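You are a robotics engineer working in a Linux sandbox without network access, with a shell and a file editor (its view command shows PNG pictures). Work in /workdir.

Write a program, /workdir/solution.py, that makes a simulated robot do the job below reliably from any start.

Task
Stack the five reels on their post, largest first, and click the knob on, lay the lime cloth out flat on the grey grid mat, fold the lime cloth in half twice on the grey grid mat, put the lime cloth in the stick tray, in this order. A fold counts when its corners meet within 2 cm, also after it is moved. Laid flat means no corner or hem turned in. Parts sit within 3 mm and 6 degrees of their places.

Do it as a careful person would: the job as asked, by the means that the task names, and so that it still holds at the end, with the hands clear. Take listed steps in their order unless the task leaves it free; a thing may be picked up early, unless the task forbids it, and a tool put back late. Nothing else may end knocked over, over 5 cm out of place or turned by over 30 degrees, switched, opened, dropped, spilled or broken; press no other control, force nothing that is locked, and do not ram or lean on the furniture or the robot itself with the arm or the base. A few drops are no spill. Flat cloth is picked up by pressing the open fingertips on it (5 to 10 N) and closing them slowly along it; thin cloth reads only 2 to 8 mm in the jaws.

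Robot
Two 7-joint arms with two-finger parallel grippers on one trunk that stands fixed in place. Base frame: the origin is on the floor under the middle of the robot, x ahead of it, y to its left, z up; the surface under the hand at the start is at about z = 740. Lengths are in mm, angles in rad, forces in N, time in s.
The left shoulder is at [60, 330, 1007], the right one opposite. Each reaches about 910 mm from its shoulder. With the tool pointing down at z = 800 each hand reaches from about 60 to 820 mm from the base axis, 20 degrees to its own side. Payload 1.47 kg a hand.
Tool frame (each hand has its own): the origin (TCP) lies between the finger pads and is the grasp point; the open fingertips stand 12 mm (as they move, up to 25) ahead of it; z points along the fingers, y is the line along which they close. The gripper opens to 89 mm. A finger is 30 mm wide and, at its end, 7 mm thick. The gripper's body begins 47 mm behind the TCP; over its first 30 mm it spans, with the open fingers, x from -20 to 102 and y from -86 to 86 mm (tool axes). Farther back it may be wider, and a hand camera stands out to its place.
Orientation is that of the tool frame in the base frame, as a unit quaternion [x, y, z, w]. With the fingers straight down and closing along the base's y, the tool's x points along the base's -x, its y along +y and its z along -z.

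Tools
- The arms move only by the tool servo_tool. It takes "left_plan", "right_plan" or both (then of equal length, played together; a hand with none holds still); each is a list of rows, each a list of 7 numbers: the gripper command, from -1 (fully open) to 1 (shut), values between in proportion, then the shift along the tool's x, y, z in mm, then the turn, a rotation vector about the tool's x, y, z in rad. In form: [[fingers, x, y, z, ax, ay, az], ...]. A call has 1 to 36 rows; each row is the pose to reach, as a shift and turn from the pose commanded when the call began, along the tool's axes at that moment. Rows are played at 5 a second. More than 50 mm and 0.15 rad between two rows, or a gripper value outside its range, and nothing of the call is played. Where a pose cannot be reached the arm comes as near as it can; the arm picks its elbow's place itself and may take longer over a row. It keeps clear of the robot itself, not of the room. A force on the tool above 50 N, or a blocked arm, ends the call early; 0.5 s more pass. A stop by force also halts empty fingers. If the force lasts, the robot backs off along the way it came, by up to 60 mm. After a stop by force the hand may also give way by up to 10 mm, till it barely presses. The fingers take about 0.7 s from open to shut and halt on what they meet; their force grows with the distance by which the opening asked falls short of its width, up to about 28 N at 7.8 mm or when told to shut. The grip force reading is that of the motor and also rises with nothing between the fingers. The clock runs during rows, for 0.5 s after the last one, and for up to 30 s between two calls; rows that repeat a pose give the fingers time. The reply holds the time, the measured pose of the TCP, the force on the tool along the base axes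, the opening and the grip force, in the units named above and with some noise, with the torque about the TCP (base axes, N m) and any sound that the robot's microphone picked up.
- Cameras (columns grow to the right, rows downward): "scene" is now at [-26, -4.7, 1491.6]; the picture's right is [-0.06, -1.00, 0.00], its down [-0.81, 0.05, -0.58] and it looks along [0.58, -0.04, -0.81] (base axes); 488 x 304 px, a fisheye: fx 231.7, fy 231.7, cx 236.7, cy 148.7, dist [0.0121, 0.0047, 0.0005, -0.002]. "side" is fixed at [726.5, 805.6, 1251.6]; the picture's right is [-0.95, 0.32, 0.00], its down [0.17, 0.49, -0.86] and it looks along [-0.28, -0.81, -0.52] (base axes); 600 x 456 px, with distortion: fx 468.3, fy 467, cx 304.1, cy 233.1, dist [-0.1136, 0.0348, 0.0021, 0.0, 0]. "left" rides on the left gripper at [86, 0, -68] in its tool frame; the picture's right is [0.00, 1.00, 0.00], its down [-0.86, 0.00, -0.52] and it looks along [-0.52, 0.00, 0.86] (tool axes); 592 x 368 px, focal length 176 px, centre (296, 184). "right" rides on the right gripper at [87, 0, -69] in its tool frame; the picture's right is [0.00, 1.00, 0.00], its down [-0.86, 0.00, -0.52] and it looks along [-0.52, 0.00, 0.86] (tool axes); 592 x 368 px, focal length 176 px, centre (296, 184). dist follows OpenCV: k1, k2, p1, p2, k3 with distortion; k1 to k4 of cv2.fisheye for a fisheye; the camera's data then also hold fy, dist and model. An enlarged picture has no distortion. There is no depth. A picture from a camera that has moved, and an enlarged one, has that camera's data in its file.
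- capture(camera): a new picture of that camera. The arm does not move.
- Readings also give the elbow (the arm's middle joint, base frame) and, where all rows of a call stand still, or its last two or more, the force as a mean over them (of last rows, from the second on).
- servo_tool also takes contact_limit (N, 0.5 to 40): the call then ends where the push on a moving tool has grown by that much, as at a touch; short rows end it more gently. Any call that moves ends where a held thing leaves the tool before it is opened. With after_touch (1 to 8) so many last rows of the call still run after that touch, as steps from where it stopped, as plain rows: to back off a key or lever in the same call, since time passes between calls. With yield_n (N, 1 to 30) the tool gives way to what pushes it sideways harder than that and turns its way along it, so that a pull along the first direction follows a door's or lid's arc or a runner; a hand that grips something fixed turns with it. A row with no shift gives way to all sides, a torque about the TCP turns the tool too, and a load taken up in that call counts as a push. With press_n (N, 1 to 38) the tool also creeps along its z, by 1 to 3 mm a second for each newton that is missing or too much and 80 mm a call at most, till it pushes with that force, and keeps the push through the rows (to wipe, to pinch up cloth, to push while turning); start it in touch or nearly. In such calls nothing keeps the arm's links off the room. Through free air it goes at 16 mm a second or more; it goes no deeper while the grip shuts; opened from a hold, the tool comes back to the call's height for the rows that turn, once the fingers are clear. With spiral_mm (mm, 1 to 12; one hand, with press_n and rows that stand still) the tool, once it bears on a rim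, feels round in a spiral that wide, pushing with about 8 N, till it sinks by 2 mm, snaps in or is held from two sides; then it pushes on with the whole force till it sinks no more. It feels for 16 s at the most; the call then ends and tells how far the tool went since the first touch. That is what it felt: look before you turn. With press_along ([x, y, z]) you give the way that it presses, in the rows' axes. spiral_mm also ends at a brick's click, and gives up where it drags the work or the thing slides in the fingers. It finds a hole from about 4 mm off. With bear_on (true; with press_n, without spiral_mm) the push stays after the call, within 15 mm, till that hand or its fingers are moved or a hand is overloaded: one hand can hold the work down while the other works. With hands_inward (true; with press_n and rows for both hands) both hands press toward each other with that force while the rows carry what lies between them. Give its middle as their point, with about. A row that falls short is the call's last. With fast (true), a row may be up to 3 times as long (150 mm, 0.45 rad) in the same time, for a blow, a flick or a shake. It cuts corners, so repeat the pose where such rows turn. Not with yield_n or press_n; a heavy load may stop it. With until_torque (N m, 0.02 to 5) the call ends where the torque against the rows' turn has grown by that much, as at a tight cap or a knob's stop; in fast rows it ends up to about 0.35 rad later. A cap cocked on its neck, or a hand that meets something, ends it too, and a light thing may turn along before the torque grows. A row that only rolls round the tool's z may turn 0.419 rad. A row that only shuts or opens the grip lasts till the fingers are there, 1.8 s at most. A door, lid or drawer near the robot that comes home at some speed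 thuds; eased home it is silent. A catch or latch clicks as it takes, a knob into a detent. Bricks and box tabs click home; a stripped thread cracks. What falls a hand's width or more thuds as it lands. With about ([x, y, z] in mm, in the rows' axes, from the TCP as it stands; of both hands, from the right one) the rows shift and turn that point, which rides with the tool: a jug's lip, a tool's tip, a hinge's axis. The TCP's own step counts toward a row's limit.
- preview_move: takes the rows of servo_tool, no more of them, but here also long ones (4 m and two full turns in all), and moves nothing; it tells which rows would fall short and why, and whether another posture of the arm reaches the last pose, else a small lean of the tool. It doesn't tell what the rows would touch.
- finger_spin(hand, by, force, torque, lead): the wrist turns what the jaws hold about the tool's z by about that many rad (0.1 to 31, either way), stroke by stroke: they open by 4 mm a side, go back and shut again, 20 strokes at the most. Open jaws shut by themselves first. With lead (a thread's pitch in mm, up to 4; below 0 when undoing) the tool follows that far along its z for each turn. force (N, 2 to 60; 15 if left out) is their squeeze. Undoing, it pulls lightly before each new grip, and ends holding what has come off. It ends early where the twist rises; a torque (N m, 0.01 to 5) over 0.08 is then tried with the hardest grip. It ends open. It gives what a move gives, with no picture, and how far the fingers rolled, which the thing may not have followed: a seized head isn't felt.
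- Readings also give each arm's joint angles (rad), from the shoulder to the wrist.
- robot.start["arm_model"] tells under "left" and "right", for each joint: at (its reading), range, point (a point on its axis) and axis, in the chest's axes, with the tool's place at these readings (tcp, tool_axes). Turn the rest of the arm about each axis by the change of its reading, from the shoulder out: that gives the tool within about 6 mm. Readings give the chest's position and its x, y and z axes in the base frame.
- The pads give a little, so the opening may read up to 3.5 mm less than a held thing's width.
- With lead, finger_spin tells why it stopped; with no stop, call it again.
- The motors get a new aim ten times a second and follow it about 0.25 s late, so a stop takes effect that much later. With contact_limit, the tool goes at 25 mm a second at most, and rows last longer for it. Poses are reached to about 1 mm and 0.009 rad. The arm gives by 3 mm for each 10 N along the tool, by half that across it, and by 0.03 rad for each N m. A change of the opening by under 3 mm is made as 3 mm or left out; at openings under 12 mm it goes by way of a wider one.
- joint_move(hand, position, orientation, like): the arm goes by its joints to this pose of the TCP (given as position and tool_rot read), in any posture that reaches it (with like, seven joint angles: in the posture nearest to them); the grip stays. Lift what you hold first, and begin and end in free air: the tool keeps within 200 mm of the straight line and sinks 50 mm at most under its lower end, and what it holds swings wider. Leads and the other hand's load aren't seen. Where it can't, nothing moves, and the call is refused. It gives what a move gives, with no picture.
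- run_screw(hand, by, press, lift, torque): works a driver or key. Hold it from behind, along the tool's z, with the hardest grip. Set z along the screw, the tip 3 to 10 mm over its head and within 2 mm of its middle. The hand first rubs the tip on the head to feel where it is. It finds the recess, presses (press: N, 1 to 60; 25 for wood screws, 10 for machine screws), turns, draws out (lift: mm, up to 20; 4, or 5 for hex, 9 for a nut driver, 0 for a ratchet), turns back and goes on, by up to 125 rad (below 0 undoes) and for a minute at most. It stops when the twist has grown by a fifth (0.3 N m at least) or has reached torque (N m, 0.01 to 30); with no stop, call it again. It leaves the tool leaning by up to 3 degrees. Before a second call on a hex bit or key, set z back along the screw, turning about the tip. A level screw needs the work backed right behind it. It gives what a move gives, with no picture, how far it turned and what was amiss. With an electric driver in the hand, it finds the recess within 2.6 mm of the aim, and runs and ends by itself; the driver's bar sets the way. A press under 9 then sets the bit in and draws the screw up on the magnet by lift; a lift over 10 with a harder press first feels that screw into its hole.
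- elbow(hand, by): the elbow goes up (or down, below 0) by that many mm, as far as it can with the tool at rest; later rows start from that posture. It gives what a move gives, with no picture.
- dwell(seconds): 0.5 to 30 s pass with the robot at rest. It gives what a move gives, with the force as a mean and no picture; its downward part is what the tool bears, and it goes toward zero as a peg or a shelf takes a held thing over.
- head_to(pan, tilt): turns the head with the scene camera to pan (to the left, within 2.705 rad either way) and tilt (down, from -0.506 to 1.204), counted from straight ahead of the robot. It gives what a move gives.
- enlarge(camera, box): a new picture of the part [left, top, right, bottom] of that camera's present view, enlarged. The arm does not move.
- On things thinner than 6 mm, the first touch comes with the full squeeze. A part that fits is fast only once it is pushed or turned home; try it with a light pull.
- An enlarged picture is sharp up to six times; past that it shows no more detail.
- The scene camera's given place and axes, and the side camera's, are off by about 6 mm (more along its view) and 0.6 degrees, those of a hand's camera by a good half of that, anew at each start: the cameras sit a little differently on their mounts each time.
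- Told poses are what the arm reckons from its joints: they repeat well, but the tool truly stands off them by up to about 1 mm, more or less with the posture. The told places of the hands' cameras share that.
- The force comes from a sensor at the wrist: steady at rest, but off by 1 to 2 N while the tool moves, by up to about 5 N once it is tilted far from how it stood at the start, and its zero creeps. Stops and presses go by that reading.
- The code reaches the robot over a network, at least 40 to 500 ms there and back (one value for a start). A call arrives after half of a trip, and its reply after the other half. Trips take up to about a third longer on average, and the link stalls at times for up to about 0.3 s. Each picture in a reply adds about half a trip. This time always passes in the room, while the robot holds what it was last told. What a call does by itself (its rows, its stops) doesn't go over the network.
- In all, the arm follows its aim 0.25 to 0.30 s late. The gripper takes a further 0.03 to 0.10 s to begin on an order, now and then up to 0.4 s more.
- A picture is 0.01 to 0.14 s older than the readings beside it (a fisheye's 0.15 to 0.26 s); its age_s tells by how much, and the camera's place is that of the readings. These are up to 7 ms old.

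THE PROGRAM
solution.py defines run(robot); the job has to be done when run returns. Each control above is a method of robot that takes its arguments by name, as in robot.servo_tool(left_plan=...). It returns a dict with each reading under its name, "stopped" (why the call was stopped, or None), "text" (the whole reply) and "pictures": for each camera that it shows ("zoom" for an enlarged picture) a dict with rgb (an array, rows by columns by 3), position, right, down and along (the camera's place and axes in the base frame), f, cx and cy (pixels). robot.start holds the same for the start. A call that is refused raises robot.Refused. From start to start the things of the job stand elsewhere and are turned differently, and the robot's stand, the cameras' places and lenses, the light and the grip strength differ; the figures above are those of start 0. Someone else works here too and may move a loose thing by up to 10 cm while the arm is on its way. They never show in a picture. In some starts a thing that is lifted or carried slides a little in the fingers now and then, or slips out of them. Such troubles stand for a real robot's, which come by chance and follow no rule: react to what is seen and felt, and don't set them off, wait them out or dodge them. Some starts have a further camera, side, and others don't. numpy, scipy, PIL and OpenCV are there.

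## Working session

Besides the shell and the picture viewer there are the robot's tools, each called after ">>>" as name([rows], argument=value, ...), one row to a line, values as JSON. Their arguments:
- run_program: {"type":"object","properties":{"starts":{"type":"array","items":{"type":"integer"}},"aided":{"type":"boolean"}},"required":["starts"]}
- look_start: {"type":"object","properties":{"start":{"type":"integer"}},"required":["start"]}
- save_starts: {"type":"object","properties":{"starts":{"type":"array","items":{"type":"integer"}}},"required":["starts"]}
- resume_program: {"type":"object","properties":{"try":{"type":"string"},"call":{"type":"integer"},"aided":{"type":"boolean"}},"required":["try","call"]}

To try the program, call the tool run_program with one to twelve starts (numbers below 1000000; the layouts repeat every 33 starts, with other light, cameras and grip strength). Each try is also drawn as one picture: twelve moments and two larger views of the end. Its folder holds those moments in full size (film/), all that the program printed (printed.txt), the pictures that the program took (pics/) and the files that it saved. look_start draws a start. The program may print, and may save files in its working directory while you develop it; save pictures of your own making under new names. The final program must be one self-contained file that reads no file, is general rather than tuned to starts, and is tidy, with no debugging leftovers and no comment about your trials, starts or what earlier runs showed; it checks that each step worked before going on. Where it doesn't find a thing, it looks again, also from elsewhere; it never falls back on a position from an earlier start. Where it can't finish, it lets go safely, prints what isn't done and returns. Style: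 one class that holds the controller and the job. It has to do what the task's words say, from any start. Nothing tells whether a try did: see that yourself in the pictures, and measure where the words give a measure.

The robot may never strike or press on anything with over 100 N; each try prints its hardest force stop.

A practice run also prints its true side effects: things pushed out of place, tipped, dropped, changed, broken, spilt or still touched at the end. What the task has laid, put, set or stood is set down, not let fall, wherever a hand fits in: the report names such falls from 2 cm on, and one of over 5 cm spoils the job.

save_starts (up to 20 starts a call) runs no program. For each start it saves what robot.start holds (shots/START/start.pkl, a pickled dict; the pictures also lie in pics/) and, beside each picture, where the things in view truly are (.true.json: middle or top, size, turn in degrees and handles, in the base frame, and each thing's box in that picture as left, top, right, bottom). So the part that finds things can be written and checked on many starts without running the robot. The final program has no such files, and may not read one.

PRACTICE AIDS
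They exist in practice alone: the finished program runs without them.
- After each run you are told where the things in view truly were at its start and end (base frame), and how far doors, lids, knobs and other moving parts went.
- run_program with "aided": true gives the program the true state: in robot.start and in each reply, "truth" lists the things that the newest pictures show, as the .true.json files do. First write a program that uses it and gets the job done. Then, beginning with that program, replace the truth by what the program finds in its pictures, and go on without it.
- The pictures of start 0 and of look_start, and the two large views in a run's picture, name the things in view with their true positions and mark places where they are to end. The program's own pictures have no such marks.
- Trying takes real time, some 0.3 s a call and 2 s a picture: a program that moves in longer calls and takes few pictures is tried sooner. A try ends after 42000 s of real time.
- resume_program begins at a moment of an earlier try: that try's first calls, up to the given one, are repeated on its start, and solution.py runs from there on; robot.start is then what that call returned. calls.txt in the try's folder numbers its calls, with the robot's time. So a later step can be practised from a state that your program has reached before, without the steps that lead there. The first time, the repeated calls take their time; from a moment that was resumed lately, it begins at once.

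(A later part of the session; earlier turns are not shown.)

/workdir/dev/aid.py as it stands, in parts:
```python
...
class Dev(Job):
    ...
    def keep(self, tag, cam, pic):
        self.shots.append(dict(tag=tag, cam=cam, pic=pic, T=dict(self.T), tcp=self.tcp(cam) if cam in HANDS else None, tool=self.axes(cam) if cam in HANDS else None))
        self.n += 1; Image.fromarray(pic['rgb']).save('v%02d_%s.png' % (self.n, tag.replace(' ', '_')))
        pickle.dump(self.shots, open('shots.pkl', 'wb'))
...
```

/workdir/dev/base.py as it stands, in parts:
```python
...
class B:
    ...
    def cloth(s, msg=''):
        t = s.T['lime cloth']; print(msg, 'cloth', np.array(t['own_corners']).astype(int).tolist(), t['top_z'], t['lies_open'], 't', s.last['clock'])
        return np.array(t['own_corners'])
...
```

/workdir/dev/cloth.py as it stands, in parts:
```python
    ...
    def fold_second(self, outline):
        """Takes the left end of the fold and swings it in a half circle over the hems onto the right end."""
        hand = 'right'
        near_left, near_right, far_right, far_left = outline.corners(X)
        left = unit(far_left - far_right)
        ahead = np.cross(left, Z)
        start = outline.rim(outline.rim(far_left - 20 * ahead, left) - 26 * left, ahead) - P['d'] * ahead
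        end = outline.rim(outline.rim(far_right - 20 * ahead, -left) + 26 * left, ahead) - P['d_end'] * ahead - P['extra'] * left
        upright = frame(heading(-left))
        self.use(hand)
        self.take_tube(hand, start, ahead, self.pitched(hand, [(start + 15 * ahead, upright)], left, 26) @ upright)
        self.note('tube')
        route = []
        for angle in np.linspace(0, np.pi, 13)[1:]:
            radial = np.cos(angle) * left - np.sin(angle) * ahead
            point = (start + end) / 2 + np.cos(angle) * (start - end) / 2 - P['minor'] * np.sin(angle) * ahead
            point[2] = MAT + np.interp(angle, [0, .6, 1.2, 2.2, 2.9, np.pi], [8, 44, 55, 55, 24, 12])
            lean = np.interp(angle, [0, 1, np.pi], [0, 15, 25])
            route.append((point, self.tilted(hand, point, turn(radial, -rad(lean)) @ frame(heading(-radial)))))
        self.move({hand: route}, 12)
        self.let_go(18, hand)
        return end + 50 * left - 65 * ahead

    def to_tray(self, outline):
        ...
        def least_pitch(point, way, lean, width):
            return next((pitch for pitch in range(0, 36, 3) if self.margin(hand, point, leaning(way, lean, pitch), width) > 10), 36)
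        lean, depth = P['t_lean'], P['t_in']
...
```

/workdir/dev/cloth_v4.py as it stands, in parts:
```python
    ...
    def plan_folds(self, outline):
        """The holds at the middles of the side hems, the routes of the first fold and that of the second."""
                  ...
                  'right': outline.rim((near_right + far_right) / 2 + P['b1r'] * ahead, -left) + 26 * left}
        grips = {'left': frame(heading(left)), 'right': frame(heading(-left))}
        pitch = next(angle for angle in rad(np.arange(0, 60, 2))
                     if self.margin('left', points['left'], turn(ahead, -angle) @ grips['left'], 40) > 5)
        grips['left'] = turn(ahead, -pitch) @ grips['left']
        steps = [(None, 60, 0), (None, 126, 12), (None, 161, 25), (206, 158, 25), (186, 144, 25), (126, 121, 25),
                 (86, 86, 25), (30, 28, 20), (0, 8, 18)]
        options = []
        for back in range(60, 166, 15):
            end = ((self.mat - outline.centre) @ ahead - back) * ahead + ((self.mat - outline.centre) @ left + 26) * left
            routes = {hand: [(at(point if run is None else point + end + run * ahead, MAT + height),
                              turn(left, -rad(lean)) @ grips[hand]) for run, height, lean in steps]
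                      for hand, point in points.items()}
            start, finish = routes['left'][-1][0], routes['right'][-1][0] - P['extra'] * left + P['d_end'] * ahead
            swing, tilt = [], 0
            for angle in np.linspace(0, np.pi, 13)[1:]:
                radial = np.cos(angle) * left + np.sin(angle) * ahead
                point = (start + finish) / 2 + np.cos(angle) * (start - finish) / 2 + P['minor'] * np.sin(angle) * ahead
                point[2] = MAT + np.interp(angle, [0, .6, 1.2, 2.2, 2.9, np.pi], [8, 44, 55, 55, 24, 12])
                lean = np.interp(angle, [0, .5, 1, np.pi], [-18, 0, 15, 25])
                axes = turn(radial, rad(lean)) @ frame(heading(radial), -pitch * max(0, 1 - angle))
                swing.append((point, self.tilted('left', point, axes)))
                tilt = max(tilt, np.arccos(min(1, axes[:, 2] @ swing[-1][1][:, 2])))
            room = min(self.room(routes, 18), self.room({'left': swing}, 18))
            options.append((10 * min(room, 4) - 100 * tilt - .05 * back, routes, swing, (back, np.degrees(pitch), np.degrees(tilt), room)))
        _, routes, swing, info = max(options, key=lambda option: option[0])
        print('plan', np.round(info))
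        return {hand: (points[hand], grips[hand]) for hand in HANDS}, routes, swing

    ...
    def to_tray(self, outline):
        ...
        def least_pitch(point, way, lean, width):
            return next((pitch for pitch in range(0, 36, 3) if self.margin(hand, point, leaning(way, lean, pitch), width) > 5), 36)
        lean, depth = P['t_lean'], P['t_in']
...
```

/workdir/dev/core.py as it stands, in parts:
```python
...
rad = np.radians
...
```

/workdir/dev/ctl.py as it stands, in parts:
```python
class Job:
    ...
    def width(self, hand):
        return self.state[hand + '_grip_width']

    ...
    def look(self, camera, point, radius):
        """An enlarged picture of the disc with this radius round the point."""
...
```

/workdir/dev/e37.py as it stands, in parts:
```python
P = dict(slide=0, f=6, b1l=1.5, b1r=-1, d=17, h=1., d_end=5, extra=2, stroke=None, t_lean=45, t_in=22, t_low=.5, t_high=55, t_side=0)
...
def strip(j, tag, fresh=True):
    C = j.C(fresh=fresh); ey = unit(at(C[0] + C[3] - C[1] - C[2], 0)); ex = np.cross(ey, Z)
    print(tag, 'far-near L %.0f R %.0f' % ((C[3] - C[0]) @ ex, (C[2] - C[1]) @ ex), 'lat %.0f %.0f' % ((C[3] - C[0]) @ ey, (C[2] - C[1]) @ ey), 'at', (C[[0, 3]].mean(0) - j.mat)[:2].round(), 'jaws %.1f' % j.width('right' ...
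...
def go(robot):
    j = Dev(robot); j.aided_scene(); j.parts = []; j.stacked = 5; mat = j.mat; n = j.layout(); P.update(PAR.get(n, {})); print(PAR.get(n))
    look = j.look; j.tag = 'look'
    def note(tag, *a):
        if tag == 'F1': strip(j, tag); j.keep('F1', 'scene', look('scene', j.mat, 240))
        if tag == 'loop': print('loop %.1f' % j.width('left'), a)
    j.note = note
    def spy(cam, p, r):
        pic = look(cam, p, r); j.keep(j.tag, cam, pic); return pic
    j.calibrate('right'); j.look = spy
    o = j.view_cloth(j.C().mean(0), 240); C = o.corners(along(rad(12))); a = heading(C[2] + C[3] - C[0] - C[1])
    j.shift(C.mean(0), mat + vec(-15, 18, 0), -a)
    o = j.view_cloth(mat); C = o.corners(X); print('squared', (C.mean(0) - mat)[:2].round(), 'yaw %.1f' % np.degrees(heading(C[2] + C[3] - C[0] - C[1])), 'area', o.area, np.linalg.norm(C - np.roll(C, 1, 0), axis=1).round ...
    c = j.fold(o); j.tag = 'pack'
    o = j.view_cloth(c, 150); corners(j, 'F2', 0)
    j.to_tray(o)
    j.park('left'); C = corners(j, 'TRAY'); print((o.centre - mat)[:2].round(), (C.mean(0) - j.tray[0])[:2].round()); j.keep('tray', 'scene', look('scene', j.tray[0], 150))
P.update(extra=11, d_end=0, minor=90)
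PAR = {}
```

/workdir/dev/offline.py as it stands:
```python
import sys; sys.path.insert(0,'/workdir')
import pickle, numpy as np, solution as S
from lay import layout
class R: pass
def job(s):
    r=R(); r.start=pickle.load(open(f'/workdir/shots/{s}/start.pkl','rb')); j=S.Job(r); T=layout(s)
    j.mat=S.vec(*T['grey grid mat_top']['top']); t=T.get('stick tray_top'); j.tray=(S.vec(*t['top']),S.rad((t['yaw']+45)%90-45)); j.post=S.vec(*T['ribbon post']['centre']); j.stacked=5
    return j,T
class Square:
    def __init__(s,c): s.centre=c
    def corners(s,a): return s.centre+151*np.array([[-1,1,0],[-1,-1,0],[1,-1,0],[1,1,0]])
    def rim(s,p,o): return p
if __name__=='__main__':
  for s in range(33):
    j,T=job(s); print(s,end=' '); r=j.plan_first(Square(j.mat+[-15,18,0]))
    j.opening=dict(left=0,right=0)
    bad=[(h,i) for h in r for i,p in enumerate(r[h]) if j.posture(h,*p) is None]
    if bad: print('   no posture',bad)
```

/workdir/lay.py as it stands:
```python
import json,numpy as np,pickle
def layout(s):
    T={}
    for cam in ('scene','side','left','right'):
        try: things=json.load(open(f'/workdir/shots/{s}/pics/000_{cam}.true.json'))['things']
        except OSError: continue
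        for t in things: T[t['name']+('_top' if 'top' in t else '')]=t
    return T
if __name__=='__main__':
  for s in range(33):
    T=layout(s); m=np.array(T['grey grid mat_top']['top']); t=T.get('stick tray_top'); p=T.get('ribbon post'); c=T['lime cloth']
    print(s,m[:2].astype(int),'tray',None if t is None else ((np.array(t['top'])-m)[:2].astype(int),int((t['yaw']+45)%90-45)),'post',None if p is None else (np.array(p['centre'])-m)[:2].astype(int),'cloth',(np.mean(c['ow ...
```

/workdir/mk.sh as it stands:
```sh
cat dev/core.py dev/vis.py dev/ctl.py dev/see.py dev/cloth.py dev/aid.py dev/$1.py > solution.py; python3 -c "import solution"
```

View /workdir/pics/m.png

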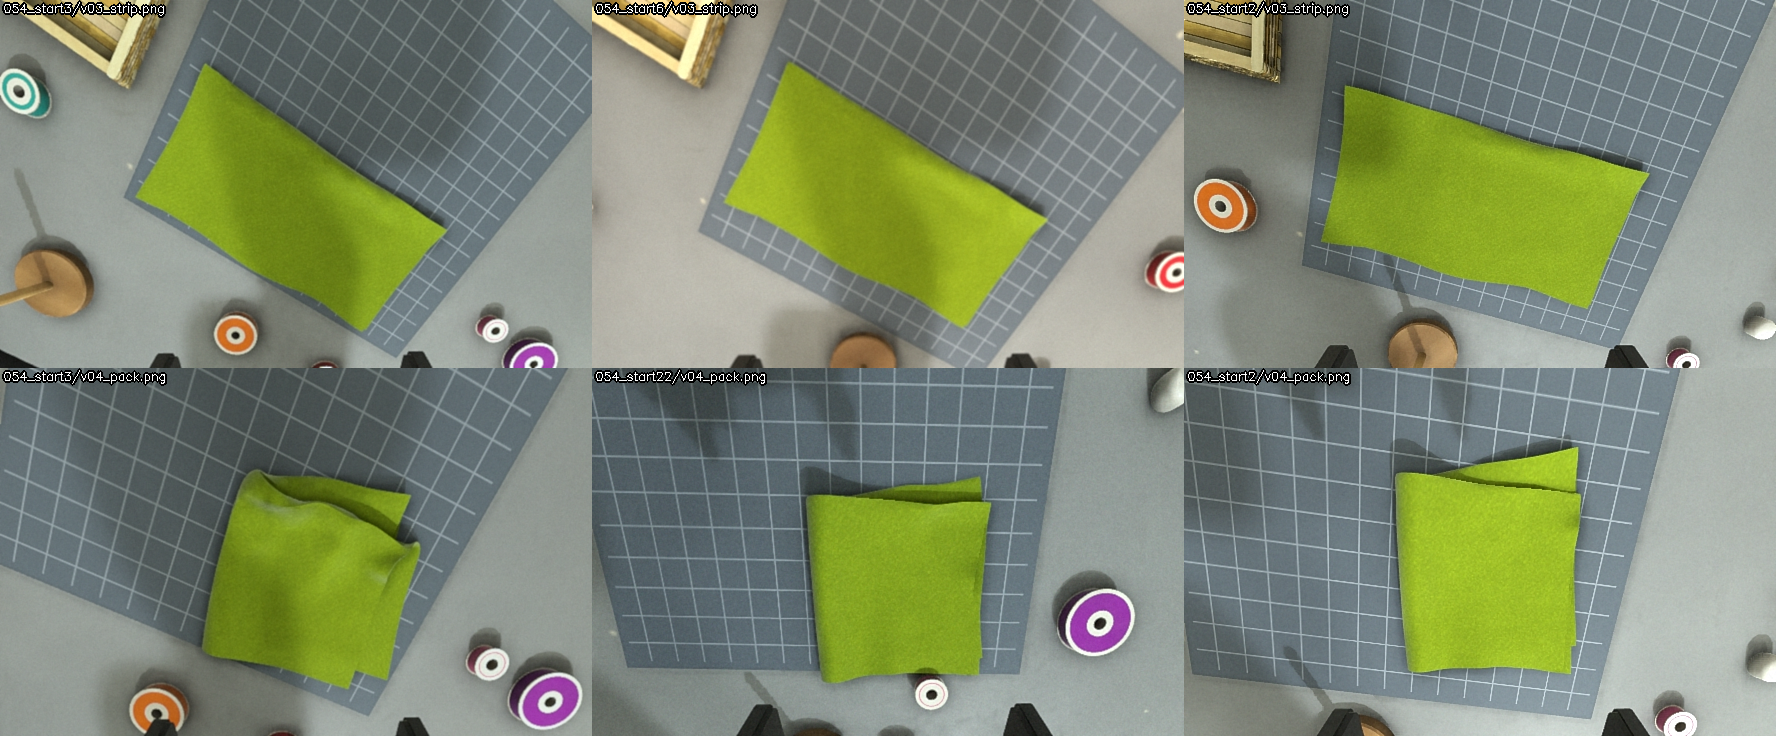

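```bash
cd /workdir && cp dev/cloth.py dev/cloth_v5.py && cp dev/cloth_v4.py dev/cloth.py && python - <<'E'
s=open('dev/cloth.py').read()
s=s.replace("width) > 5), 36)","width) > 10), 36)")
s=s.replace("[8, 44, 55, 55, 24, 12])","[8, .8 * P['hi'], P['hi'], P['hi'], 24, P['low']])")
s=s.replace("[-18, 0, 15, 25])","[-18, 0, .6 * P['lean'], P['lean']])")
s=s.replace("-pitch * max(0, 1 - angle))","-pitch * max(0, 1 - angle) + rad(P['pitch']) * min(1, angle / 2))")
s=s.replace("for back in range(60, 166, 15):","for back, aside in product(range(45, 156, 22), (26, 6, -14)):").replace("@ left + 26) * left","@ left + aside) * left")
s=s.replace("- 100 * tilt - .05 * back, routes, swing, (back,","- 100 * tilt - .05 * back + .05 * aside, routes, swing, (back, aside,")
open('dev/cloth.py','w').write(s)
e=open('dev/e37.py').read()
e=e.replace("strip(j, tag); j.keep('F1', 'scene', look('scene', j.mat, 240))","strip(j, tag)")
e=e.replace("print('loop %.1f' % j.width('left'), a)","corners(j, 'loop')")
e=e.replace("; print('squared'","; 0 and print('squared'")
e=e[:e.index("P.update(extra=11")]+'''P.update(extra=4, d_end=-5, minor=90, hi=55, low=12, lean=25, pitch=0)
PAR = {0: dict(lean=45, t_side=-20), 3: dict(lean=10, t_side=20), 5: dict(pitch=20, t_lean=55), 11: dict(pitch=20, lean=45, t_lean=30),
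       12: dict(minor=60, t_in=18), 21: dict(minor=120, t_in=26), 24: dict(hi=75, t_low=2), 6: dict(hi=40, t_high=40), 7: dict(pitch=-15, t_side=40), 8: dict(low=22, t_lean=55, t_in=18)}
'''
open('dev/e39.py','w').write(e)
o=open('dev/offline.py').read(); o=o[:o.index("if __name__")]+'''if __name__=='__main__':
  for s in range(33):
    j,T=job(s); print(s,end=' '); j.plan_folds(Square(j.mat+[-15,18,0]))
'''; open('dev/offline.py','w').write(o)
E
sh mk.sh e39; python dev/offline.py | paste - - - 
```

```text
0 plan [133.  26.   0.   0.  17.]	1 plan [155.  26.   0.  11.   5.]	2 plan [155.  26.   0.  19.   5.]
3 plan [133.  26.   0.   0.  17.]	4 plan [133.  26.   0.  13.   5.]	5 plan [133.  26.   0.   0.  17.]
6 plan [155.   6.   0.   0.   5.]	7 plan [111.  26.   0.   2.   7.]	8 plan [67. 26.  0.  8.  5.]
9 plan [155.  26.   0.  10.   7.]	10 plan [155. -14.   0.   2.   3.]	11 plan [133.  26.   0.   0.  17.]
12 plan [133.  26.   0.   0.  17.]	13 plan [155.  26.   0.  17.   6.]	14 plan [155.  26.   0.   2.   6.]
15 plan [155. -14.   0.  26.   6.]	16 plan [155.  26.   0.  10.   7.]	17 plan [155.  26.   8.  26.   6.]
18 plan [155.   6.  18.  43. -10.]	19 plan [155.  26.   0.  19.   5.]	20 plan [67. 26.  0. 15.  5.]
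21 plan [133.  26.   0.   0.  17.]	22 plan [155.  26.  18.  36.   5.]	23 plan [155.  26.   0.  11.   5.]
24 plan [133.  26.   0.   0.  17.]	25 plan [133.  26.   0.  13.   6.]	26 plan [155.  26.   0.  19.   5.]
27 plan [111.  26.   0.  25.   4.]	28 plan [155.  26.   2.  28.   4.]	29 plan [155.  26.   0.  19.   5.]
30 plan [155.  26.   0.  11.   5.]	31 plan [155.  26.   8.  26.   6.]	32 plan [155.  26.   2.  28.   4.]
```

>>> run_program(starts=[0,3,5,11,12,21,24,6,7,8], aided=true)

```text
start 0: the program ran to its end; ended at 176 s after 82 calls; force stops 0; side effects: none; picture: runs/055_start0/film.png
truly, at the start (base frame, mm): ribbon post middle [324.0, 98.0, 794.0], turned 93.0 degrees; purple satin reel middle [602.0, -403.0, 748.0], turned -164.0 degrees; orange satin reel middle [531.0, 229.0, 748.0], turned 4.0 degrees; red satin reel middle [585.0, -292.0, 748.0], turned 173.0 degrees; teal satin reel middle [460.0, 216.0, 748.0], turned -11.0 degrees; pink satin reel middle [362.0, -7.0, 748.0], turned -25.0 degrees; post knob middle [659.0, -323.0, 750.0], turned 85.0 degrees; lime cloth middle [669.0, -48.0, 742.0], its own corners [[505.0, 102.0, 743.0], [520.0, -200.0, 743.0], [823.0, -191.0, 743.0], [808.0, 111.0, 745.0]], 100% lying open; grey grid mat top [635.0, -55.0, 742.0], turned 90.0 degrees; stick tray top [735.0, 290.0, 744.0], turned -85.0 degrees; stick tray middle [735.0, 290.0, 752.0], turned -85.0 degrees
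truly, at the end (base frame, mm): ribbon post middle [324.0, 98.0, 794.0], turned 93.0 degrees; purple satin reel middle [602.0, -403.0, 748.0], turned -164.0 degrees; orange satin reel middle [531.0, 229.0, 748.0], turned 4.0 degrees; red satin reel middle [585.0, -292.0, 748.0], turned 173.0 degrees; teal satin reel middle [460.0, 216.0, 748.0], turned -11.0 degrees; pink satin reel middle [362.0, -7.0, 748.0], turned -25.0 degrees; post knob middle [659.0, -323.0, 750.0], turned 85.0 degrees; lime cloth middle [747.0, 288.0, 748.0], its own corners [[827.0, 216.0, 747.0], [820.0, 218.0, 745.0], [820.0, 213.0, 746.0], [816.0, 226.0, 747.0]], 27% lying open; grey grid mat top [635.0, -55.0, 742.0], turned 90.0 degrees; stick tray top [735.0, 290.0, 744.0], turned -85.0 degrees; brown shipping carton right bottom flap middle [412.0, 785.0, 745.0], turned to -0.0 degrees (shut 90.0, open 0.0); red tape gun middle [466.0, 594.0, 769.0], turned 10.0 degrees; brown shipping carton back bottom flap middle [408.0, 820.0, 752.0], turned to 0.0 degrees (shut 90.0, open 0.0)
truly, parts that move: brown shipping carton right bottom flap turns from 90 (shut) to 0 (open) degrees: -0 at the start, -0 to -0 on the way, -0 at the end; brown shipping carton back bottom flap turns from 90 (shut) to 0 (open) degrees: 0 at the start, 0 to 0 on the way, 0 at the end; brown shipping carton right top flap turns from 90 (shut) to 0 (open) degrees: -0 at the start, -0 to -0 on the way, -0 at the end
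{'lean': 45, 't_side': -20}
plan [155.  26.   0.   4.   7.]
F1 far-near L -4 R 2 lat -4 -2 at [-30. 181.] jaws 17.8
F2 long 4 -10 14 hemward 0 -3 -1 GAP 24 jaws 17.8 88.9
loop long 3 -10 6 hemward 1 -3 5 GAP 18 jaws 5.9 88.9
TRAY long 5 -8 2 hemward 0 -4 7 GAP 15 jaws 21.7 88.9
[-101.  -54.] [ 86. -72.]

start 3: the program ran to its end; ended at 149 s after 81 calls; force stops 0; side effects: none; picture: runs/055_start3/film.png
truly, at the start (base frame, mm): ribbon post middle [318.0, 161.0, 794.0], turned -91.0 degrees; purple satin reel middle [535.0, -385.0, 748.0], turned 10.0 degrees; orange satin reel middle [374.0, -50.0, 748.0], turned -8.0 degrees; red satin reel middle [377.0, -178.0, 748.0], turned 31.0 degrees; teal satin reel middle [489.0, 247.0, 748.0], turned -4.0 degrees; pink satin reel middle [544.0, -313.0, 748.0], turned 133.0 degrees; post knob middle [877.0, -278.0, 750.0], turned -115.0 degrees; lime cloth middle [628.0, -20.0, 742.0], its own corners [[460.0, 125.0, 743.0], [483.0, -177.0, 743.0], [786.0, -159.0, 743.0], [763.0, 142.0, 745.0]], 100% lying open; grey grid mat top [635.0, -55.0, 742.0], turned 90.0 degrees; stick tray top [666.0, 278.0, 744.0], turned -92.0 degrees; stick tray middle [666.0, 278.0, 752.0], turned -92.0 degrees
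truly, at the end (base frame, mm): ribbon post middle [318.0, 161.0, 794.0], turned -91.0 degrees; purple satin reel middle [535.0, -385.0, 748.0], turned 10.0 degrees; orange satin reel middle [374.0, -50.0, 748.0], turned -8.0 degrees; red satin reel middle [377.0, -178.0, 748.0], turned 31.0 degrees; teal satin reel middle [489.0, 247.0, 748.0], turned -4.0 degrees; pink satin reel middle [544.0, -313.0, 748.0], turned 133.0 degrees; post knob middle [877.0, -278.0, 750.0], turned -115.0 degrees; lime cloth middle [647.0, 276.0, 748.0], its own corners [[724.0, 200.0, 748.0], [718.0, 206.0, 745.0], [719.0, 203.0, 746.0], [710.0, 206.0, 747.0]], 27% lying open; grey grid mat top [635.0, -55.0, 742.0], turned 90.0 degrees; stick tray top [666.0, 278.0, 744.0], turned -92.0 degrees; brown shipping carton right bottom flap middle [412.0, 785.0, 745.0], turned to -0.0 degrees (shut 90.0, open 0.0); red tape gun middle [466.0, 594.0, 769.0], turned 10.0 degrees; brown shipping carton back bottom flap middle [408.0, 820.0, 752.0], turned to 0.0 degrees (shut 90.0, open 0.0)
truly, parts that move: brown shipping carton right bottom flap turns from 90 (shut) to 0 (open) degrees: -0 at the start, -0 to -0 on the way, -0 at the end; brown shipping carton back bottom flap turns from 90 (shut) to 0 (open) degrees: 0 at the start, 0 to 0 on the way, 0 at the end; brown shipping carton right top flap turns from 90 (shut) to 0 (open) degrees: -0 at the start, -0 to -0 on the way, -0 at the end
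{'lean': 10, 't_side': 20}
plan [111.  26.   0.   0.  21.]
F1 far-near L -5 R 1 lat -3 -2 at [ 14. 182.] jaws 18.0
F2 long 3 -1 18 hemward 1 -8 -2 GAP 20 jaws 18.0 88.8
loop long 3 -1 14 hemward 1 -8 1 GAP 18 jaws 2.8 88.8
TRAY long 3 0 6 hemward 1 -8 6 GAP 15 jaws 21.6 88.8
[-59. -58.] [ 52. -74.]

start 5: the program ran to its end; ended at 173 s after 81 calls; force stops 0; side effects: none; picture: runs/055_start5/film.png
truly, at the start (base frame, mm): ribbon post middle [408.0, 219.0, 794.0], turned 77.0 degrees; purple satin reel middle [378.0, -79.0, 748.0], turned 126.0 degrees; orange satin reel middle [379.0, 120.0, 748.0], turned 167.0 degrees; red satin reel middle [580.0, -289.0, 748.0], turned 105.0 degrees; teal satin reel middle [470.0, 330.0, 748.0], turned 160.0 degrees; pink satin reel middle [663.0, -311.0, 748.0], turned -3.0 degrees; post knob middle [464.0, -327.0, 750.0], turned -172.0 degrees; lime cloth middle [646.0, -69.0, 742.0], its own corners [[439.0, 11.0, 743.0], [563.0, -265.0, 741.0], [842.0, -146.0, 742.0], [719.0, 129.0, 745.0]], 100% lying open; grey grid mat top [635.0, -55.0, 742.0], turned 90.0 degrees; stick tray top [662.0, 279.0, 744.0], turned -95.0 degrees; stick tray middle [662.0, 279.0, 752.0], turned -95.0 degrees; red tape gun middle [466.0, 594.0, 769.0], turned 10.0 degrees; shipping label middle [702.0, 575.0, 815.0], turned -90.0 degrees
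truly, at the end (base frame, mm): ribbon post middle [408.0, 219.0, 794.0], turned 77.0 degrees; purple satin reel middle [378.0, -79.0, 748.0], turned 126.0 degrees; orange satin reel middle [379.0, 120.0, 748.0], turned 167.0 degrees; red satin reel middle [580.0, -289.0, 748.0], turned 105.0 degrees; teal satin reel middle [470.0, 330.0, 748.0], turned 160.0 degrees; pink satin reel middle [663.0, -311.0, 748.0], turned -3.0 degrees; post knob middle [464.0, -327.0, 750.0], turned -172.0 degrees; lime cloth middle [663.0, 278.0, 747.0], its own corners [[739.0, 198.0, 747.0], [733.0, 211.0, 745.0], [733.0, 206.0, 746.0], [722.0, 196.0, 745.0]], 27% lying open; grey grid mat top [635.0, -55.0, 742.0], turned 90.0 degrees; stick tray top [662.0, 279.0, 744.0], turned -95.0 degrees; brown shipping carton right bottom flap middle [412.0, 785.0, 745.0], turned to -0.0 degrees (shut 90.0, open 0.0); red tape gun middle [466.0, 594.0, 769.0], turned 10.0 degrees; brown shipping carton back bottom flap middle [408.0, 820.0, 752.0], turned to 0.0 degrees (shut 90.0, open 0.0)
truly, parts that move: brown shipping carton right bottom flap turns from 90 (shut) to 0 (open) degrees: -0 at the start, -0 to -0 on the way, -0 at the end; brown shipping carton back bottom flap turns from 90 (shut) to 0 (open) degrees: 0 at the start, 0 to 0 on the way, 0 at the end; brown shipping carton right top flap turns from 90 (shut) to 0 (open) degrees: -0 at the start, -0 to -0 on the way, -0 at the end
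{'pitch': 20, 't_lean': 55}
plan [67. 26.  0.  0. 22.]
F1 far-near L -4 R 1 lat -5 -4 at [ 57. 186.] jaws 18.1
F2 long 5 23 28 hemward 1 -13 -3 GAP 28 jaws 18.1 88.8
loop long 6 24 23 hemward 1 -13 3 GAP 27 jaws 2.8 88.8
TRAY long 5 15 13 hemward 0 -11 6 GAP 19 jaws 21.6 88.8
[-14. -65.] [ 70. -76.]

start 11: the program ran to its end; ended at 156 s after 81 calls; force stops 0; side effects: none; picture: runs/055_start11/film.png
truly, at the start (base frame, mm): ribbon post middle [400.0, -76.0, 794.0], turned -130.0 degrees; purple satin reel middle [562.0, -356.0, 748.0], turned -89.0 degrees; orange satin reel middle [384.0, 322.0, 748.0], turned -166.0 degrees; red satin reel middle [415.0, -263.0, 748.0], turned 116.0 degrees; teal satin reel middle [472.0, 186.0, 748.0], turned -130.0 degrees; pink satin reel middle [523.0, -429.0, 748.0], turned 137.0 degrees; post knob middle [574.0, -419.0, 750.0], turned -97.0 degrees; lime cloth middle [633.0, -75.0, 742.0], its own corners [[457.0, 61.0, 743.0], [497.0, -239.0, 743.0], [799.0, -205.0, 743.0], [759.0, 94.0, 745.0]], 100% lying open; grey grid mat top [635.0, -55.0, 742.0], turned 90.0 degrees; stick tray top [666.0, 280.0, 744.0], turned -87.0 degrees; stick tray middle [666.0, 280.0, 752.0], turned -87.0 degrees
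truly, at the end (base frame, mm): ribbon post middle [400.0, -76.0, 794.0], turned -130.0 degrees; purple satin reel middle [562.0, -356.0, 748.0], turned -89.0 degrees; orange satin reel middle [384.0, 322.0, 748.0], turned -166.0 degrees; red satin reel middle [415.0, -263.0, 748.0], turned 116.0 degrees; teal satin reel middle [472.0, 186.0, 748.0], turned -130.0 degrees; pink satin reel middle [523.0, -429.0, 748.0], turned 137.0 degrees; post knob middle [574.0, -419.0, 750.0], turned -97.0 degrees; lime cloth middle [665.0, 276.0, 748.0], its own corners [[742.0, 206.0, 748.0], [743.0, 210.0, 745.0], [744.0, 207.0, 746.0], [731.0, 208.0, 747.0]], 27% lying open; grey grid mat top [635.0, -55.0, 742.0], turned 90.0 degrees; stick tray top [666.0, 280.0, 744.0], turned -87.0 degrees; brown shipping carton right bottom flap middle [412.0, 785.0, 745.0], turned to -0.0 degrees (shut 90.0, open 0.0); red tape gun middle [466.0, 594.0, 769.0], turned 10.0 degrees; brown shipping carton back bottom flap middle [408.0, 820.0, 752.0], turned to 0.0 degrees (shut 90.0, open 0.0)
truly, parts that move: brown shipping carton right bottom flap turns from 90 (shut) to 0 (open) degrees: -0 at the start, -0 to -0 on the way, -0 at the end; brown shipping carton back bottom flap turns from 90 (shut) to 0 (open) degrees: 0 at the start, 0 to 0 on the way, 0 at the end; brown shipping carton right top flap turns from 90 (shut) to 0 (open) degrees: -0 at the start, -0 to -0 on the way, -0 at the end
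{'pitch': 20, 'lean': 45, 't_lean': 30}
plan [ 45. -14.   0.  17.   6.]
F1 far-near L -4 R 2 lat -5 -3 at [ 81. 140.] jaws 17.9
F2 long 4 5 10 hemward 1 -7 0 GAP 10 jaws 17.9 88.9
loop long 5 5 5 hemward 1 -8 4 GAP 12 jaws 3.0 88.9
TRAY long 3 2 4 hemward 1 -12 -1 GAP 13 jaws 21.7 88.9
[  7. -94.] [ 74. -72.]

start 12: the program ran to its end; ended at 171 s after 81 calls; force stops 0; side effects: none; picture: runs/055_start12/film.png
truly, at the start (base frame, mm): ribbon post middle [369.0, 263.0, 794.0], turned -114.0 degrees; purple satin reel middle [910.0, -260.0, 748.0], turned 47.0 degrees; orange satin reel middle [368.0, 34.0, 748.0], turned 105.0 degrees; red satin reel middle [574.0, -345.0, 748.0], turned 5.0 degrees; teal satin reel middle [465.0, 340.0, 748.0], turned 55.0 degrees; pink satin reel middle [588.0, -447.0, 748.0], turned -36.0 degrees; post knob middle [501.0, -344.0, 750.0], turned 179.0 degrees; lime cloth middle [661.0, -49.0, 742.0], its own corners [[448.0, 12.0, 743.0], [596.0, -252.0, 742.0], [862.0, -109.0, 741.0], [716.0, 154.0, 745.0]], 100% lying open; grey grid mat top [635.0, -55.0, 742.0], turned 90.0 degrees; stick tray top [674.0, 273.0, 744.0], turned -92.0 degrees; stick tray middle [674.0, 273.0, 752.0], turned -92.0 degrees
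truly, at the end (base frame, mm): ribbon post middle [369.0, 263.0, 794.0], turned -114.0 degrees; purple satin reel middle [910.0, -260.0, 748.0], turned 47.0 degrees; orange satin reel middle [368.0, 34.0, 748.0], turned 105.0 degrees; red satin reel middle [574.0, -345.0, 748.0], turned 5.0 degrees; teal satin reel middle [465.0, 340.0, 748.0], turned 55.0 degrees; pink satin reel middle [588.0, -447.0, 748.0], turned -36.0 degrees; post knob middle [501.0, -344.0, 750.0], turned 179.0 degrees; lime cloth middle [677.0, 271.0, 749.0], its own corners [[750.0, 201.0, 747.0], [758.0, 198.0, 745.0], [757.0, 195.0, 745.0], [740.0, 260.0, 747.0]], 28% lying open; grey grid mat top [635.0, -55.0, 742.0], turned 90.0 degrees; stick tray top [674.0, 273.0, 744.0], turned -92.0 degrees; brown shipping carton right bottom flap middle [412.0, 785.0, 745.0], turned to -0.0 degrees (shut 90.0, open 0.0); red tape gun middle [466.0, 594.0, 769.0], turned 10.0 degrees; brown shipping carton back bottom flap middle [408.0, 820.0, 752.0], turned to 0.0 degrees (shut 90.0, open 0.0)
truly, parts that move: brown shipping carton right bottom flap turns from 90 (shut) to 0 (open) degrees: -0 at the start, -0 to -0 on the way, -0 at the end; brown shipping carton back bottom flap turns from 90 (shut) to 0 (open) degrees: 0 at the start, 0 to 0 on the way, 0 at the end; brown shipping carton right top flap turns from 90 (shut) to 0 (open) degrees: -0 at the start, -0 to -0 on the way, -0 at the end
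{'minor': 60, 't_in': 18}
plan [89. 26.  0.  0.  8.]
F1 far-near L -1 R -2 lat -6 -4 at [ 36. 185.] jaws 17.9
F2 long 4 -58 11 hemward -1 -27 -13 GAP 70 jaws 17.9 89.0
loop long 4 -58 5 hemward -1 -27 -12 GAP 67 jaws 11.2 89.0
TRAY long 3 -62 -3 hemward -1 -18 -8 GAP 67 jaws 22.4 89.0
[-42. -58.] [ 77. -60.]

start 21: the program ran to its end; ended at 156 s after 81 calls; force stops 0; side effects: none; picture: runs/055_start21/film.png
truly, at the start (base frame, mm): ribbon post middle [347.0, 21.0, 794.0], turned 173.0 degrees; purple satin reel middle [508.0, -354.0, 748.0], turned 118.0 degrees; orange satin reel middle [338.0, 195.0, 748.0], turned -85.0 degrees; red satin reel middle [355.0, -192.0, 748.0], turned 7.0 degrees; teal satin reel middle [517.0, 346.0, 748.0], turned 27.0 degrees; pink satin reel middle [639.0, -334.0, 748.0], turned -146.0 degrees; post knob middle [577.0, -296.0, 750.0], turned 92.0 degrees; lime cloth middle [607.0, -84.0, 742.0], its own corners [[404.0, 4.0, 741.0], [516.0, -277.0, 741.0], [800.0, -170.0, 743.0], [688.0, 110.0, 745.0]], 100% lying open; grey grid mat top [635.0, -55.0, 742.0], turned 90.0 degrees; stick tray top [736.0, 294.0, 744.0], turned -91.0 degrees; stick tray middle [736.0, 294.0, 752.0], turned -91.0 degrees
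truly, at the end (base frame, mm): ribbon post middle [347.0, 21.0, 794.0], turned 173.0 degrees; purple satin reel middle [508.0, -354.0, 748.0], turned 118.0 degrees; orange satin reel middle [338.0, 195.0, 748.0], turned -85.0 degrees; red satin reel middle [355.0, -192.0, 748.0], turned 7.0 degrees; teal satin reel middle [517.0, 346.0, 748.0], turned 27.0 degrees; pink satin reel middle [639.0, -334.0, 748.0], turned -146.0 degrees; post knob middle [577.0, -296.0, 750.0], turned 92.0 degrees; lime cloth middle [734.0, 290.0, 747.0], its own corners [[813.0, 214.0, 747.0], [805.0, 221.0, 745.0], [805.0, 219.0, 745.0], [798.0, 213.0, 746.0]], 27% lying open; grey grid mat top [635.0, -55.0, 742.0], turned 90.0 degrees; stick tray top [736.0, 294.0, 744.0], turned -91.0 degrees; brown shipping carton right bottom flap middle [412.0, 785.0, 745.0], turned to -0.0 degrees (shut 90.0, open 0.0); red tape gun middle [466.0, 594.0, 769.0], turned 10.0 degrees; brown shipping carton back bottom flap middle [408.0, 820.0, 752.0], turned to 0.0 degrees (shut 90.0, open 0.0)
truly, parts that move: brown shipping carton right bottom flap turns from 90 (shut) to 0 (open) degrees: -0 at the start, -0 to -0 on the way, -0 at the end; brown shipping carton back bottom flap turns from 90 (shut) to 0 (open) degrees: 0 at the start, 0 to 0 on the way, 0 at the end; brown shipping carton right top flap turns from 90 (shut) to 0 (open) degrees: -0 at the start, -0 to -0 on the way, -0 at the end
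{'minor': 120, 't_in': 26}
plan [155.  26.   0.   0.  13.]
F1 far-near L -3 R -0 lat -6 -3 at [-30. 184.] jaws 18.1
F2 long 3 12 20 hemward -1 -10 0 GAP 20 jaws 18.1 88.8
loop long 4 12 18 hemward -1 -9 1 GAP 18 jaws 2.7 88.8
TRAY long 2 8 7 hemward 0 -7 8 GAP 15 jaws 21.6 88.8
[-101.  -57.] [ 69. -77.]

start 24: the program ran to its end; ended at 165 s after 81 calls; force stops 0; side effects: none; picture: runs/055_start24/film.png
truly, at the start (base frame, mm): ribbon post middle [403.0, 239.0, 794.0], turned -21.0 degrees; purple satin reel middle [418.0, -137.0, 748.0], turned 74.0 degrees; orange satin reel middle [428.0, 348.0, 748.0], turned -56.0 degrees; red satin reel middle [392.0, -28.0, 748.0], turned 98.0 degrees; teal satin reel middle [502.0, 220.0, 748.0], turned 122.0 degrees; pink satin reel middle [402.0, -341.0, 748.0], turned -4.0 degrees; post knob middle [612.0, -297.0, 750.0], turned 24.0 degrees; lime cloth middle [647.0, -66.0, 742.0], its own corners [[445.0, 26.0, 743.0], [552.0, -257.0, 741.0], [838.0, -156.0, 742.0], [731.0, 127.0, 745.0]], 100% lying open; grey grid mat top [635.0, -55.0, 742.0], turned 90.0 degrees; stick tray top [697.0, 287.0, 744.0], turned -84.0 degrees
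truly, at the end (base frame, mm): ribbon post middle [403.0, 239.0, 794.0], turned -21.0 degrees; purple satin reel middle [418.0, -137.0, 748.0], turned 74.0 degrees; orange satin reel middle [428.0, 348.0, 748.0], turned -56.0 degrees; red satin reel middle [392.0, -28.0, 748.0], turned 98.0 degrees; teal satin reel middle [502.0, 220.0, 748.0], turned 122.0 degrees; pink satin reel middle [402.0, -341.0, 748.0], turned -4.0 degrees; post knob middle [612.0, -297.0, 750.0], turned 24.0 degrees; lime cloth middle [695.0, 284.0, 748.0], its own corners [[782.0, 217.0, 747.0], [773.0, 224.0, 745.0], [773.0, 221.0, 746.0], [767.0, 215.0, 746.0]], 27% lying open; grey grid mat top [635.0, -55.0, 742.0], turned 90.0 degrees; stick tray top [697.0, 287.0, 744.0], turned -84.0 degrees; brown shipping carton right bottom flap middle [412.0, 785.0, 745.0], turned to -0.0 degrees (shut 90.0, open 0.0); red tape gun middle [466.0, 594.0, 769.0], turned 10.0 degrees; brown shipping carton back bottom flap middle [408.0, 820.0, 752.0], turned to 0.0 degrees (shut 90.0, open 0.0)
truly, parts that move: brown shipping carton right bottom flap turns from 90 (shut) to 0 (open) degrees: -0 at the start, -0 to -0 on the way, -0 at the end; brown shipping carton back bottom flap turns from 90 (shut) to 0 (open) degrees: 0 at the start, 0 to 0 on the way, 0 at the end; brown shipping carton right top flap turns from 90 (shut) to 0 (open) degrees: -0 at the start, -0 to -0 on the way, -0 at the end
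{'hi': 75, 't_low': 2}
plan [133.  26.   0.   0.  15.]
F1 far-near L -4 R -0 lat -5 -3 at [-10. 184.] jaws 18.5
F2 long 4 9 22 hemward -1 -8 -1 GAP 22 jaws 18.5 88.8
loop long 3 9 19 hemward 0 -7 2 GAP 19 jaws 2.3 88.8
TRAY long 3 9 7 hemward 0 -6 9 GAP 15 jaws 22.4 88.8
[-80. -59.] [ 77. -68.]

start 6: the program ran to its end; ended at 182 s after 81 calls; force stops 0; side effects: none; picture: runs/055_start6/film.png
truly, at the start (base frame, mm): ribbon post middle [398.0, -103.0, 794.0], turned -30.0 degrees; purple satin reel middle [788.0, -332.0, 748.0], turned 85.0 degrees; orange satin reel middle [409.0, 265.0, 748.0], turned -1.0 degrees; red satin reel middle [673.0, -346.0, 748.0], turned 72.0 degrees; teal satin reel middle [427.0, 341.0, 748.0], turned -60.0 degrees; pink satin reel middle [486.0, -306.0, 748.0], turned -3.0 degrees; post knob middle [426.0, -321.0, 750.0], turned 101.0 degrees; lime cloth middle [629.0, -31.0, 742.0], its own corners [[418.0, 36.0, 741.0], [558.0, -232.0, 743.0], [830.0, -97.0, 743.0], [689.0, 170.0, 742.0]], 100% lying open; grey grid mat top [635.0, -55.0, 742.0], turned 90.0 degrees; stick tray top [697.0, 289.0, 744.0], turned -91.0 degrees; yellow painting t-shirt middle [590.0, -669.0, 765.0], its own corners (two of the hem, then the upper outer ends) [[580.0, -692.0, 741.0], [574.0, -669.0, 793.0], [540.0, -753.0, 741.0], [550.0, -573.0, 741.0]], the middle of its top edge [717.0, -730.0, 747.0], 21% lying open; stick tray middle [697.0, 289.0, 752.0], turned -91.0 degrees
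truly, at the end (base frame, mm): ribbon post middle [398.0, -103.0, 794.0], turned -30.0 degrees; purple satin reel middle [788.0, -332.0, 748.0], turned 85.0 degrees; orange satin reel middle [409.0, 265.0, 748.0], turned -1.0 degrees; red satin reel middle [673.0, -346.0, 748.0], turned 72.0 degrees; teal satin reel middle [427.0, 341.0, 748.0], turned -60.0 degrees; pink satin reel middle [486.0, -306.0, 748.0], turned -3.0 degrees; post knob middle [426.0, -321.0, 750.0], turned 101.0 degrees; lime cloth middle [695.0, 287.0, 748.0], its own corners [[767.0, 207.0, 748.0], [769.0, 218.0, 745.0], [770.0, 215.0, 746.0], [758.0, 219.0, 747.0]], 27% lying open; grey grid mat top [635.0, -55.0, 742.0], turned 90.0 degrees; stick tray top [697.0, 289.0, 744.0], turned -91.0 degrees; brown shipping carton right bottom flap middle [412.0, 785.0, 745.0], turned to -0.0 degrees (shut 90.0, open 0.0); red tape gun middle [466.0, 594.0, 769.0], turned 10.0 degrees; brown shipping carton back bottom flap middle [408.0, 820.0, 752.0], turned to 0.0 degrees (shut 90.0, open 0.0)
truly, parts that move: brown shipping carton right bottom flap turns from 90 (shut) to 0 (open) degrees: -0 at the start, -0 to -0 on the way, -0 at the end; brown shipping carton back bottom flap turns from 90 (shut) to 0 (open) degrees: 0 at the start, 0 to 0 on the way, 0 at the end; brown shipping carton right top flap turns from 90 (shut) to 0 (open) degrees: -0 at the start, -0 to -0 on the way, -0 at the end
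{'hi': 40, 't_high': 40}
plan [155.   6.   0.   0.   7.]
F1 far-near L -5 R 1 lat -5 -4 at [-32. 164.] jaws 18.1
F2 long 4 5 20 hemward 1 -8 -1 GAP 20 jaws 18.1 88.7
loop long 4 3 16 hemward 0 -8 -1 GAP 16 jaws 2.9 88.7
TRAY long 3 -1 11 hemward 1 -11 -2 GAP 15 jaws 21.7 88.7
[-101.  -78.] [ 69. -74.]

start 7: the program ran to its end; ended at 167 s after 81 calls; force stops 0; side effects: none; picture: runs/055_start7/film.png
truly, at the start (base frame, mm): ribbon post middle [380.0, 125.0, 794.0], turned 61.0 degrees; purple satin reel middle [544.0, -413.0, 748.0], turned -10.0 degrees; orange satin reel middle [396.0, 324.0, 748.0], turned 148.0 degrees; red satin reel middle [418.0, -192.0, 748.0], turned -58.0 degrees; teal satin reel middle [319.0, 295.0, 748.0], turned 52.0 degrees; pink satin reel middle [690.0, -275.0, 748.0], turned 98.0 degrees; post knob middle [479.0, -295.0, 750.0], turned -162.0 degrees; lime cloth middle [647.0, -50.0, 742.0], its own corners [[486.0, 103.0, 743.0], [495.0, -199.0, 743.0], [798.0, -197.0, 743.0], [790.0, 105.0, 745.0]], 100% lying open; grey grid mat top [635.0, -55.0, 742.0], turned 90.0 degrees; stick tray top [597.0, 295.0, 744.0], turned 93.0 degrees; stick tray middle [597.0, 295.0, 752.0], turned 93.0 degrees
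truly, at the end (base frame, mm): ribbon post middle [380.0, 125.0, 794.0], turned 61.0 degrees; purple satin reel middle [544.0, -413.0, 748.0], turned -10.0 degrees; orange satin reel middle [396.0, 324.0, 748.0], turned 148.0 degrees; red satin reel middle [418.0, -192.0, 748.0], turned -58.0 degrees; teal satin reel middle [319.0, 295.0, 748.0], turned 52.0 degrees; pink satin reel middle [690.0, -275.0, 748.0], turned 98.0 degrees; post knob middle [479.0, -295.0, 750.0], turned -162.0 degrees; lime cloth middle [566.0, 286.0, 749.0], its own corners [[655.0, 224.0, 746.0], [653.0, 232.0, 745.0], [654.0, 228.0, 746.0], [644.0, 256.0, 747.0]], 26% lying open; grey grid mat top [635.0, -55.0, 742.0], turned 90.0 degrees; stick tray top [597.0, 295.0, 744.0], turned 93.0 degrees; brown shipping carton right bottom flap middle [412.0, 785.0, 745.0], turned to -0.0 degrees (shut 90.0, open 0.0); red tape gun middle [466.0, 594.0, 769.0], turned 10.0 degrees; brown shipping carton back bottom flap middle [408.0, 820.0, 752.0], turned to 0.0 degrees (shut 90.0, open 0.0)
truly, parts that move: brown shipping carton right bottom flap turns from 90 (shut) to 0 (open) degrees: -0 at the start, -0 to -0 on the way, -0 at the end; brown shipping carton back bottom flap turns from 90 (shut) to 0 (open) degrees: 0 at the start, 0 to 0 on the way, 0 at the end; brown shipping carton back top flap turns from 90 (shut) to 0 (open) degrees: 0 at the start, 0 to 0 on the way, 0 at the end
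{'pitch': -15, 't_side': 40}
plan [111.  26.   0.  15.   7.]
F1 far-near L -4 R -0 lat -5 -3 at [ 13. 184.] jaws 18.1
F2 long 3 -27 9 hemward 0 -6 0 GAP 37 jaws 18.1 88.8
loop long 3 -27 9 hemward 1 -5 0 GAP 36 jaws 3.3 88.8
TRAY long 4 -24 8 hemward 1 -9 2 GAP 34 jaws 21.8 88.8
[-60. -54.] [ 54. -60.]

start 8: the program ran to its end; ended at 167 s after 81 calls; force stops 0; side effects: none; picture: runs/055_start8/film.png
truly, at the start (base frame, mm): ribbon post middle [460.0, 185.0, 794.0], turned -73.0 degrees; purple satin reel middle [621.0, -325.0, 748.0], turned 4.0 degrees; orange satin reel middle [367.0, 30.0, 748.0], turned -27.0 degrees; red satin reel middle [489.0, -325.0, 748.0], turned -115.0 degrees; teal satin reel middle [468.0, 303.0, 748.0], turned 63.0 degrees; pink satin reel middle [399.0, -233.0, 748.0], turned -51.0 degrees; post knob middle [751.0, -301.0, 750.0], turned -149.0 degrees; lime cloth middle [650.0, -61.0, 742.0], its own corners [[507.0, 109.0, 743.0], [482.0, -193.0, 743.0], [784.0, -223.0, 743.0], [808.0, 78.0, 745.0]], 100% lying open; grey grid mat top [635.0, -55.0, 742.0], turned 90.0 degrees; stick tray top [675.0, 275.0, 744.0], turned -91.0 degrees; stick tray middle [675.0, 275.0, 752.0], turned -91.0 degrees
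truly, at the end (base frame, mm): ribbon post middle [460.0, 185.0, 794.0], turned -73.0 degrees; purple satin reel middle [621.0, -325.0, 748.0], turned 4.0 degrees; orange satin reel middle [367.0, 30.0, 748.0], turned -27.0 degrees; red satin reel middle [489.0, -325.0, 748.0], turned -115.0 degrees; teal satin reel middle [468.0, 303.0, 748.0], turned 63.0 degrees; pink satin reel middle [399.0, -233.0, 748.0], turned -51.0 degrees; post knob middle [751.0, -301.0, 750.0], turned -149.0 degrees; lime cloth middle [674.0, 271.0, 748.0], its own corners [[752.0, 194.0, 746.0], [747.0, 204.0, 745.0], [746.0, 201.0, 746.0], [737.0, 195.0, 746.0]], 26% lying open; grey grid mat top [635.0, -55.0, 742.0], turned 90.0 degrees; stick tray top [675.0, 275.0, 744.0], turned -91.0 degrees; brown shipping carton right bottom flap middle [412.0, 785.0, 745.0], turned to -0.0 degrees (shut 90.0, open 0.0); red tape gun middle [466.0, 594.0, 769.0], turned 10.0 degrees; brown shipping carton back bottom flap middle [408.0, 820.0, 752.0], turned to 0.0 degrees (shut 90.0, open 0.0)
truly, parts that move: brown shipping carton right bottom flap turns from 90 (shut) to 0 (open) degrees: -0 at the start, -0 to -0 on the way, -0 at the end; brown shipping carton back bottom flap turns from 90 (shut) to 0 (open) degrees: 0 at the start, 0 to 0 on the way, 0 at the end; brown shipping carton right top flap turns from 90 (shut) to 0 (open) degrees: -0 at the start, -0 to -0 on the way, -0 at the end
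{'low': 22, 't_lean': 55, 't_in': 18}
plan [67. 26.  0.  8.  6.]
F1 far-near L -4 R -0 lat -5 -3 at [ 59. 184.] jaws 18.0
F2 long 3 8 24 hemward 0 -11 -4 GAP 24 jaws 18.0 88.8
loop long 4 9 19 hemward 0 -11 0 GAP 19 jaws 2.5 88.8
TRAY long 3 9 10 hemward -1 -10 5 GAP 15 jaws 22.5 88.8
[-14. -59.] [ 70. -76.]
```

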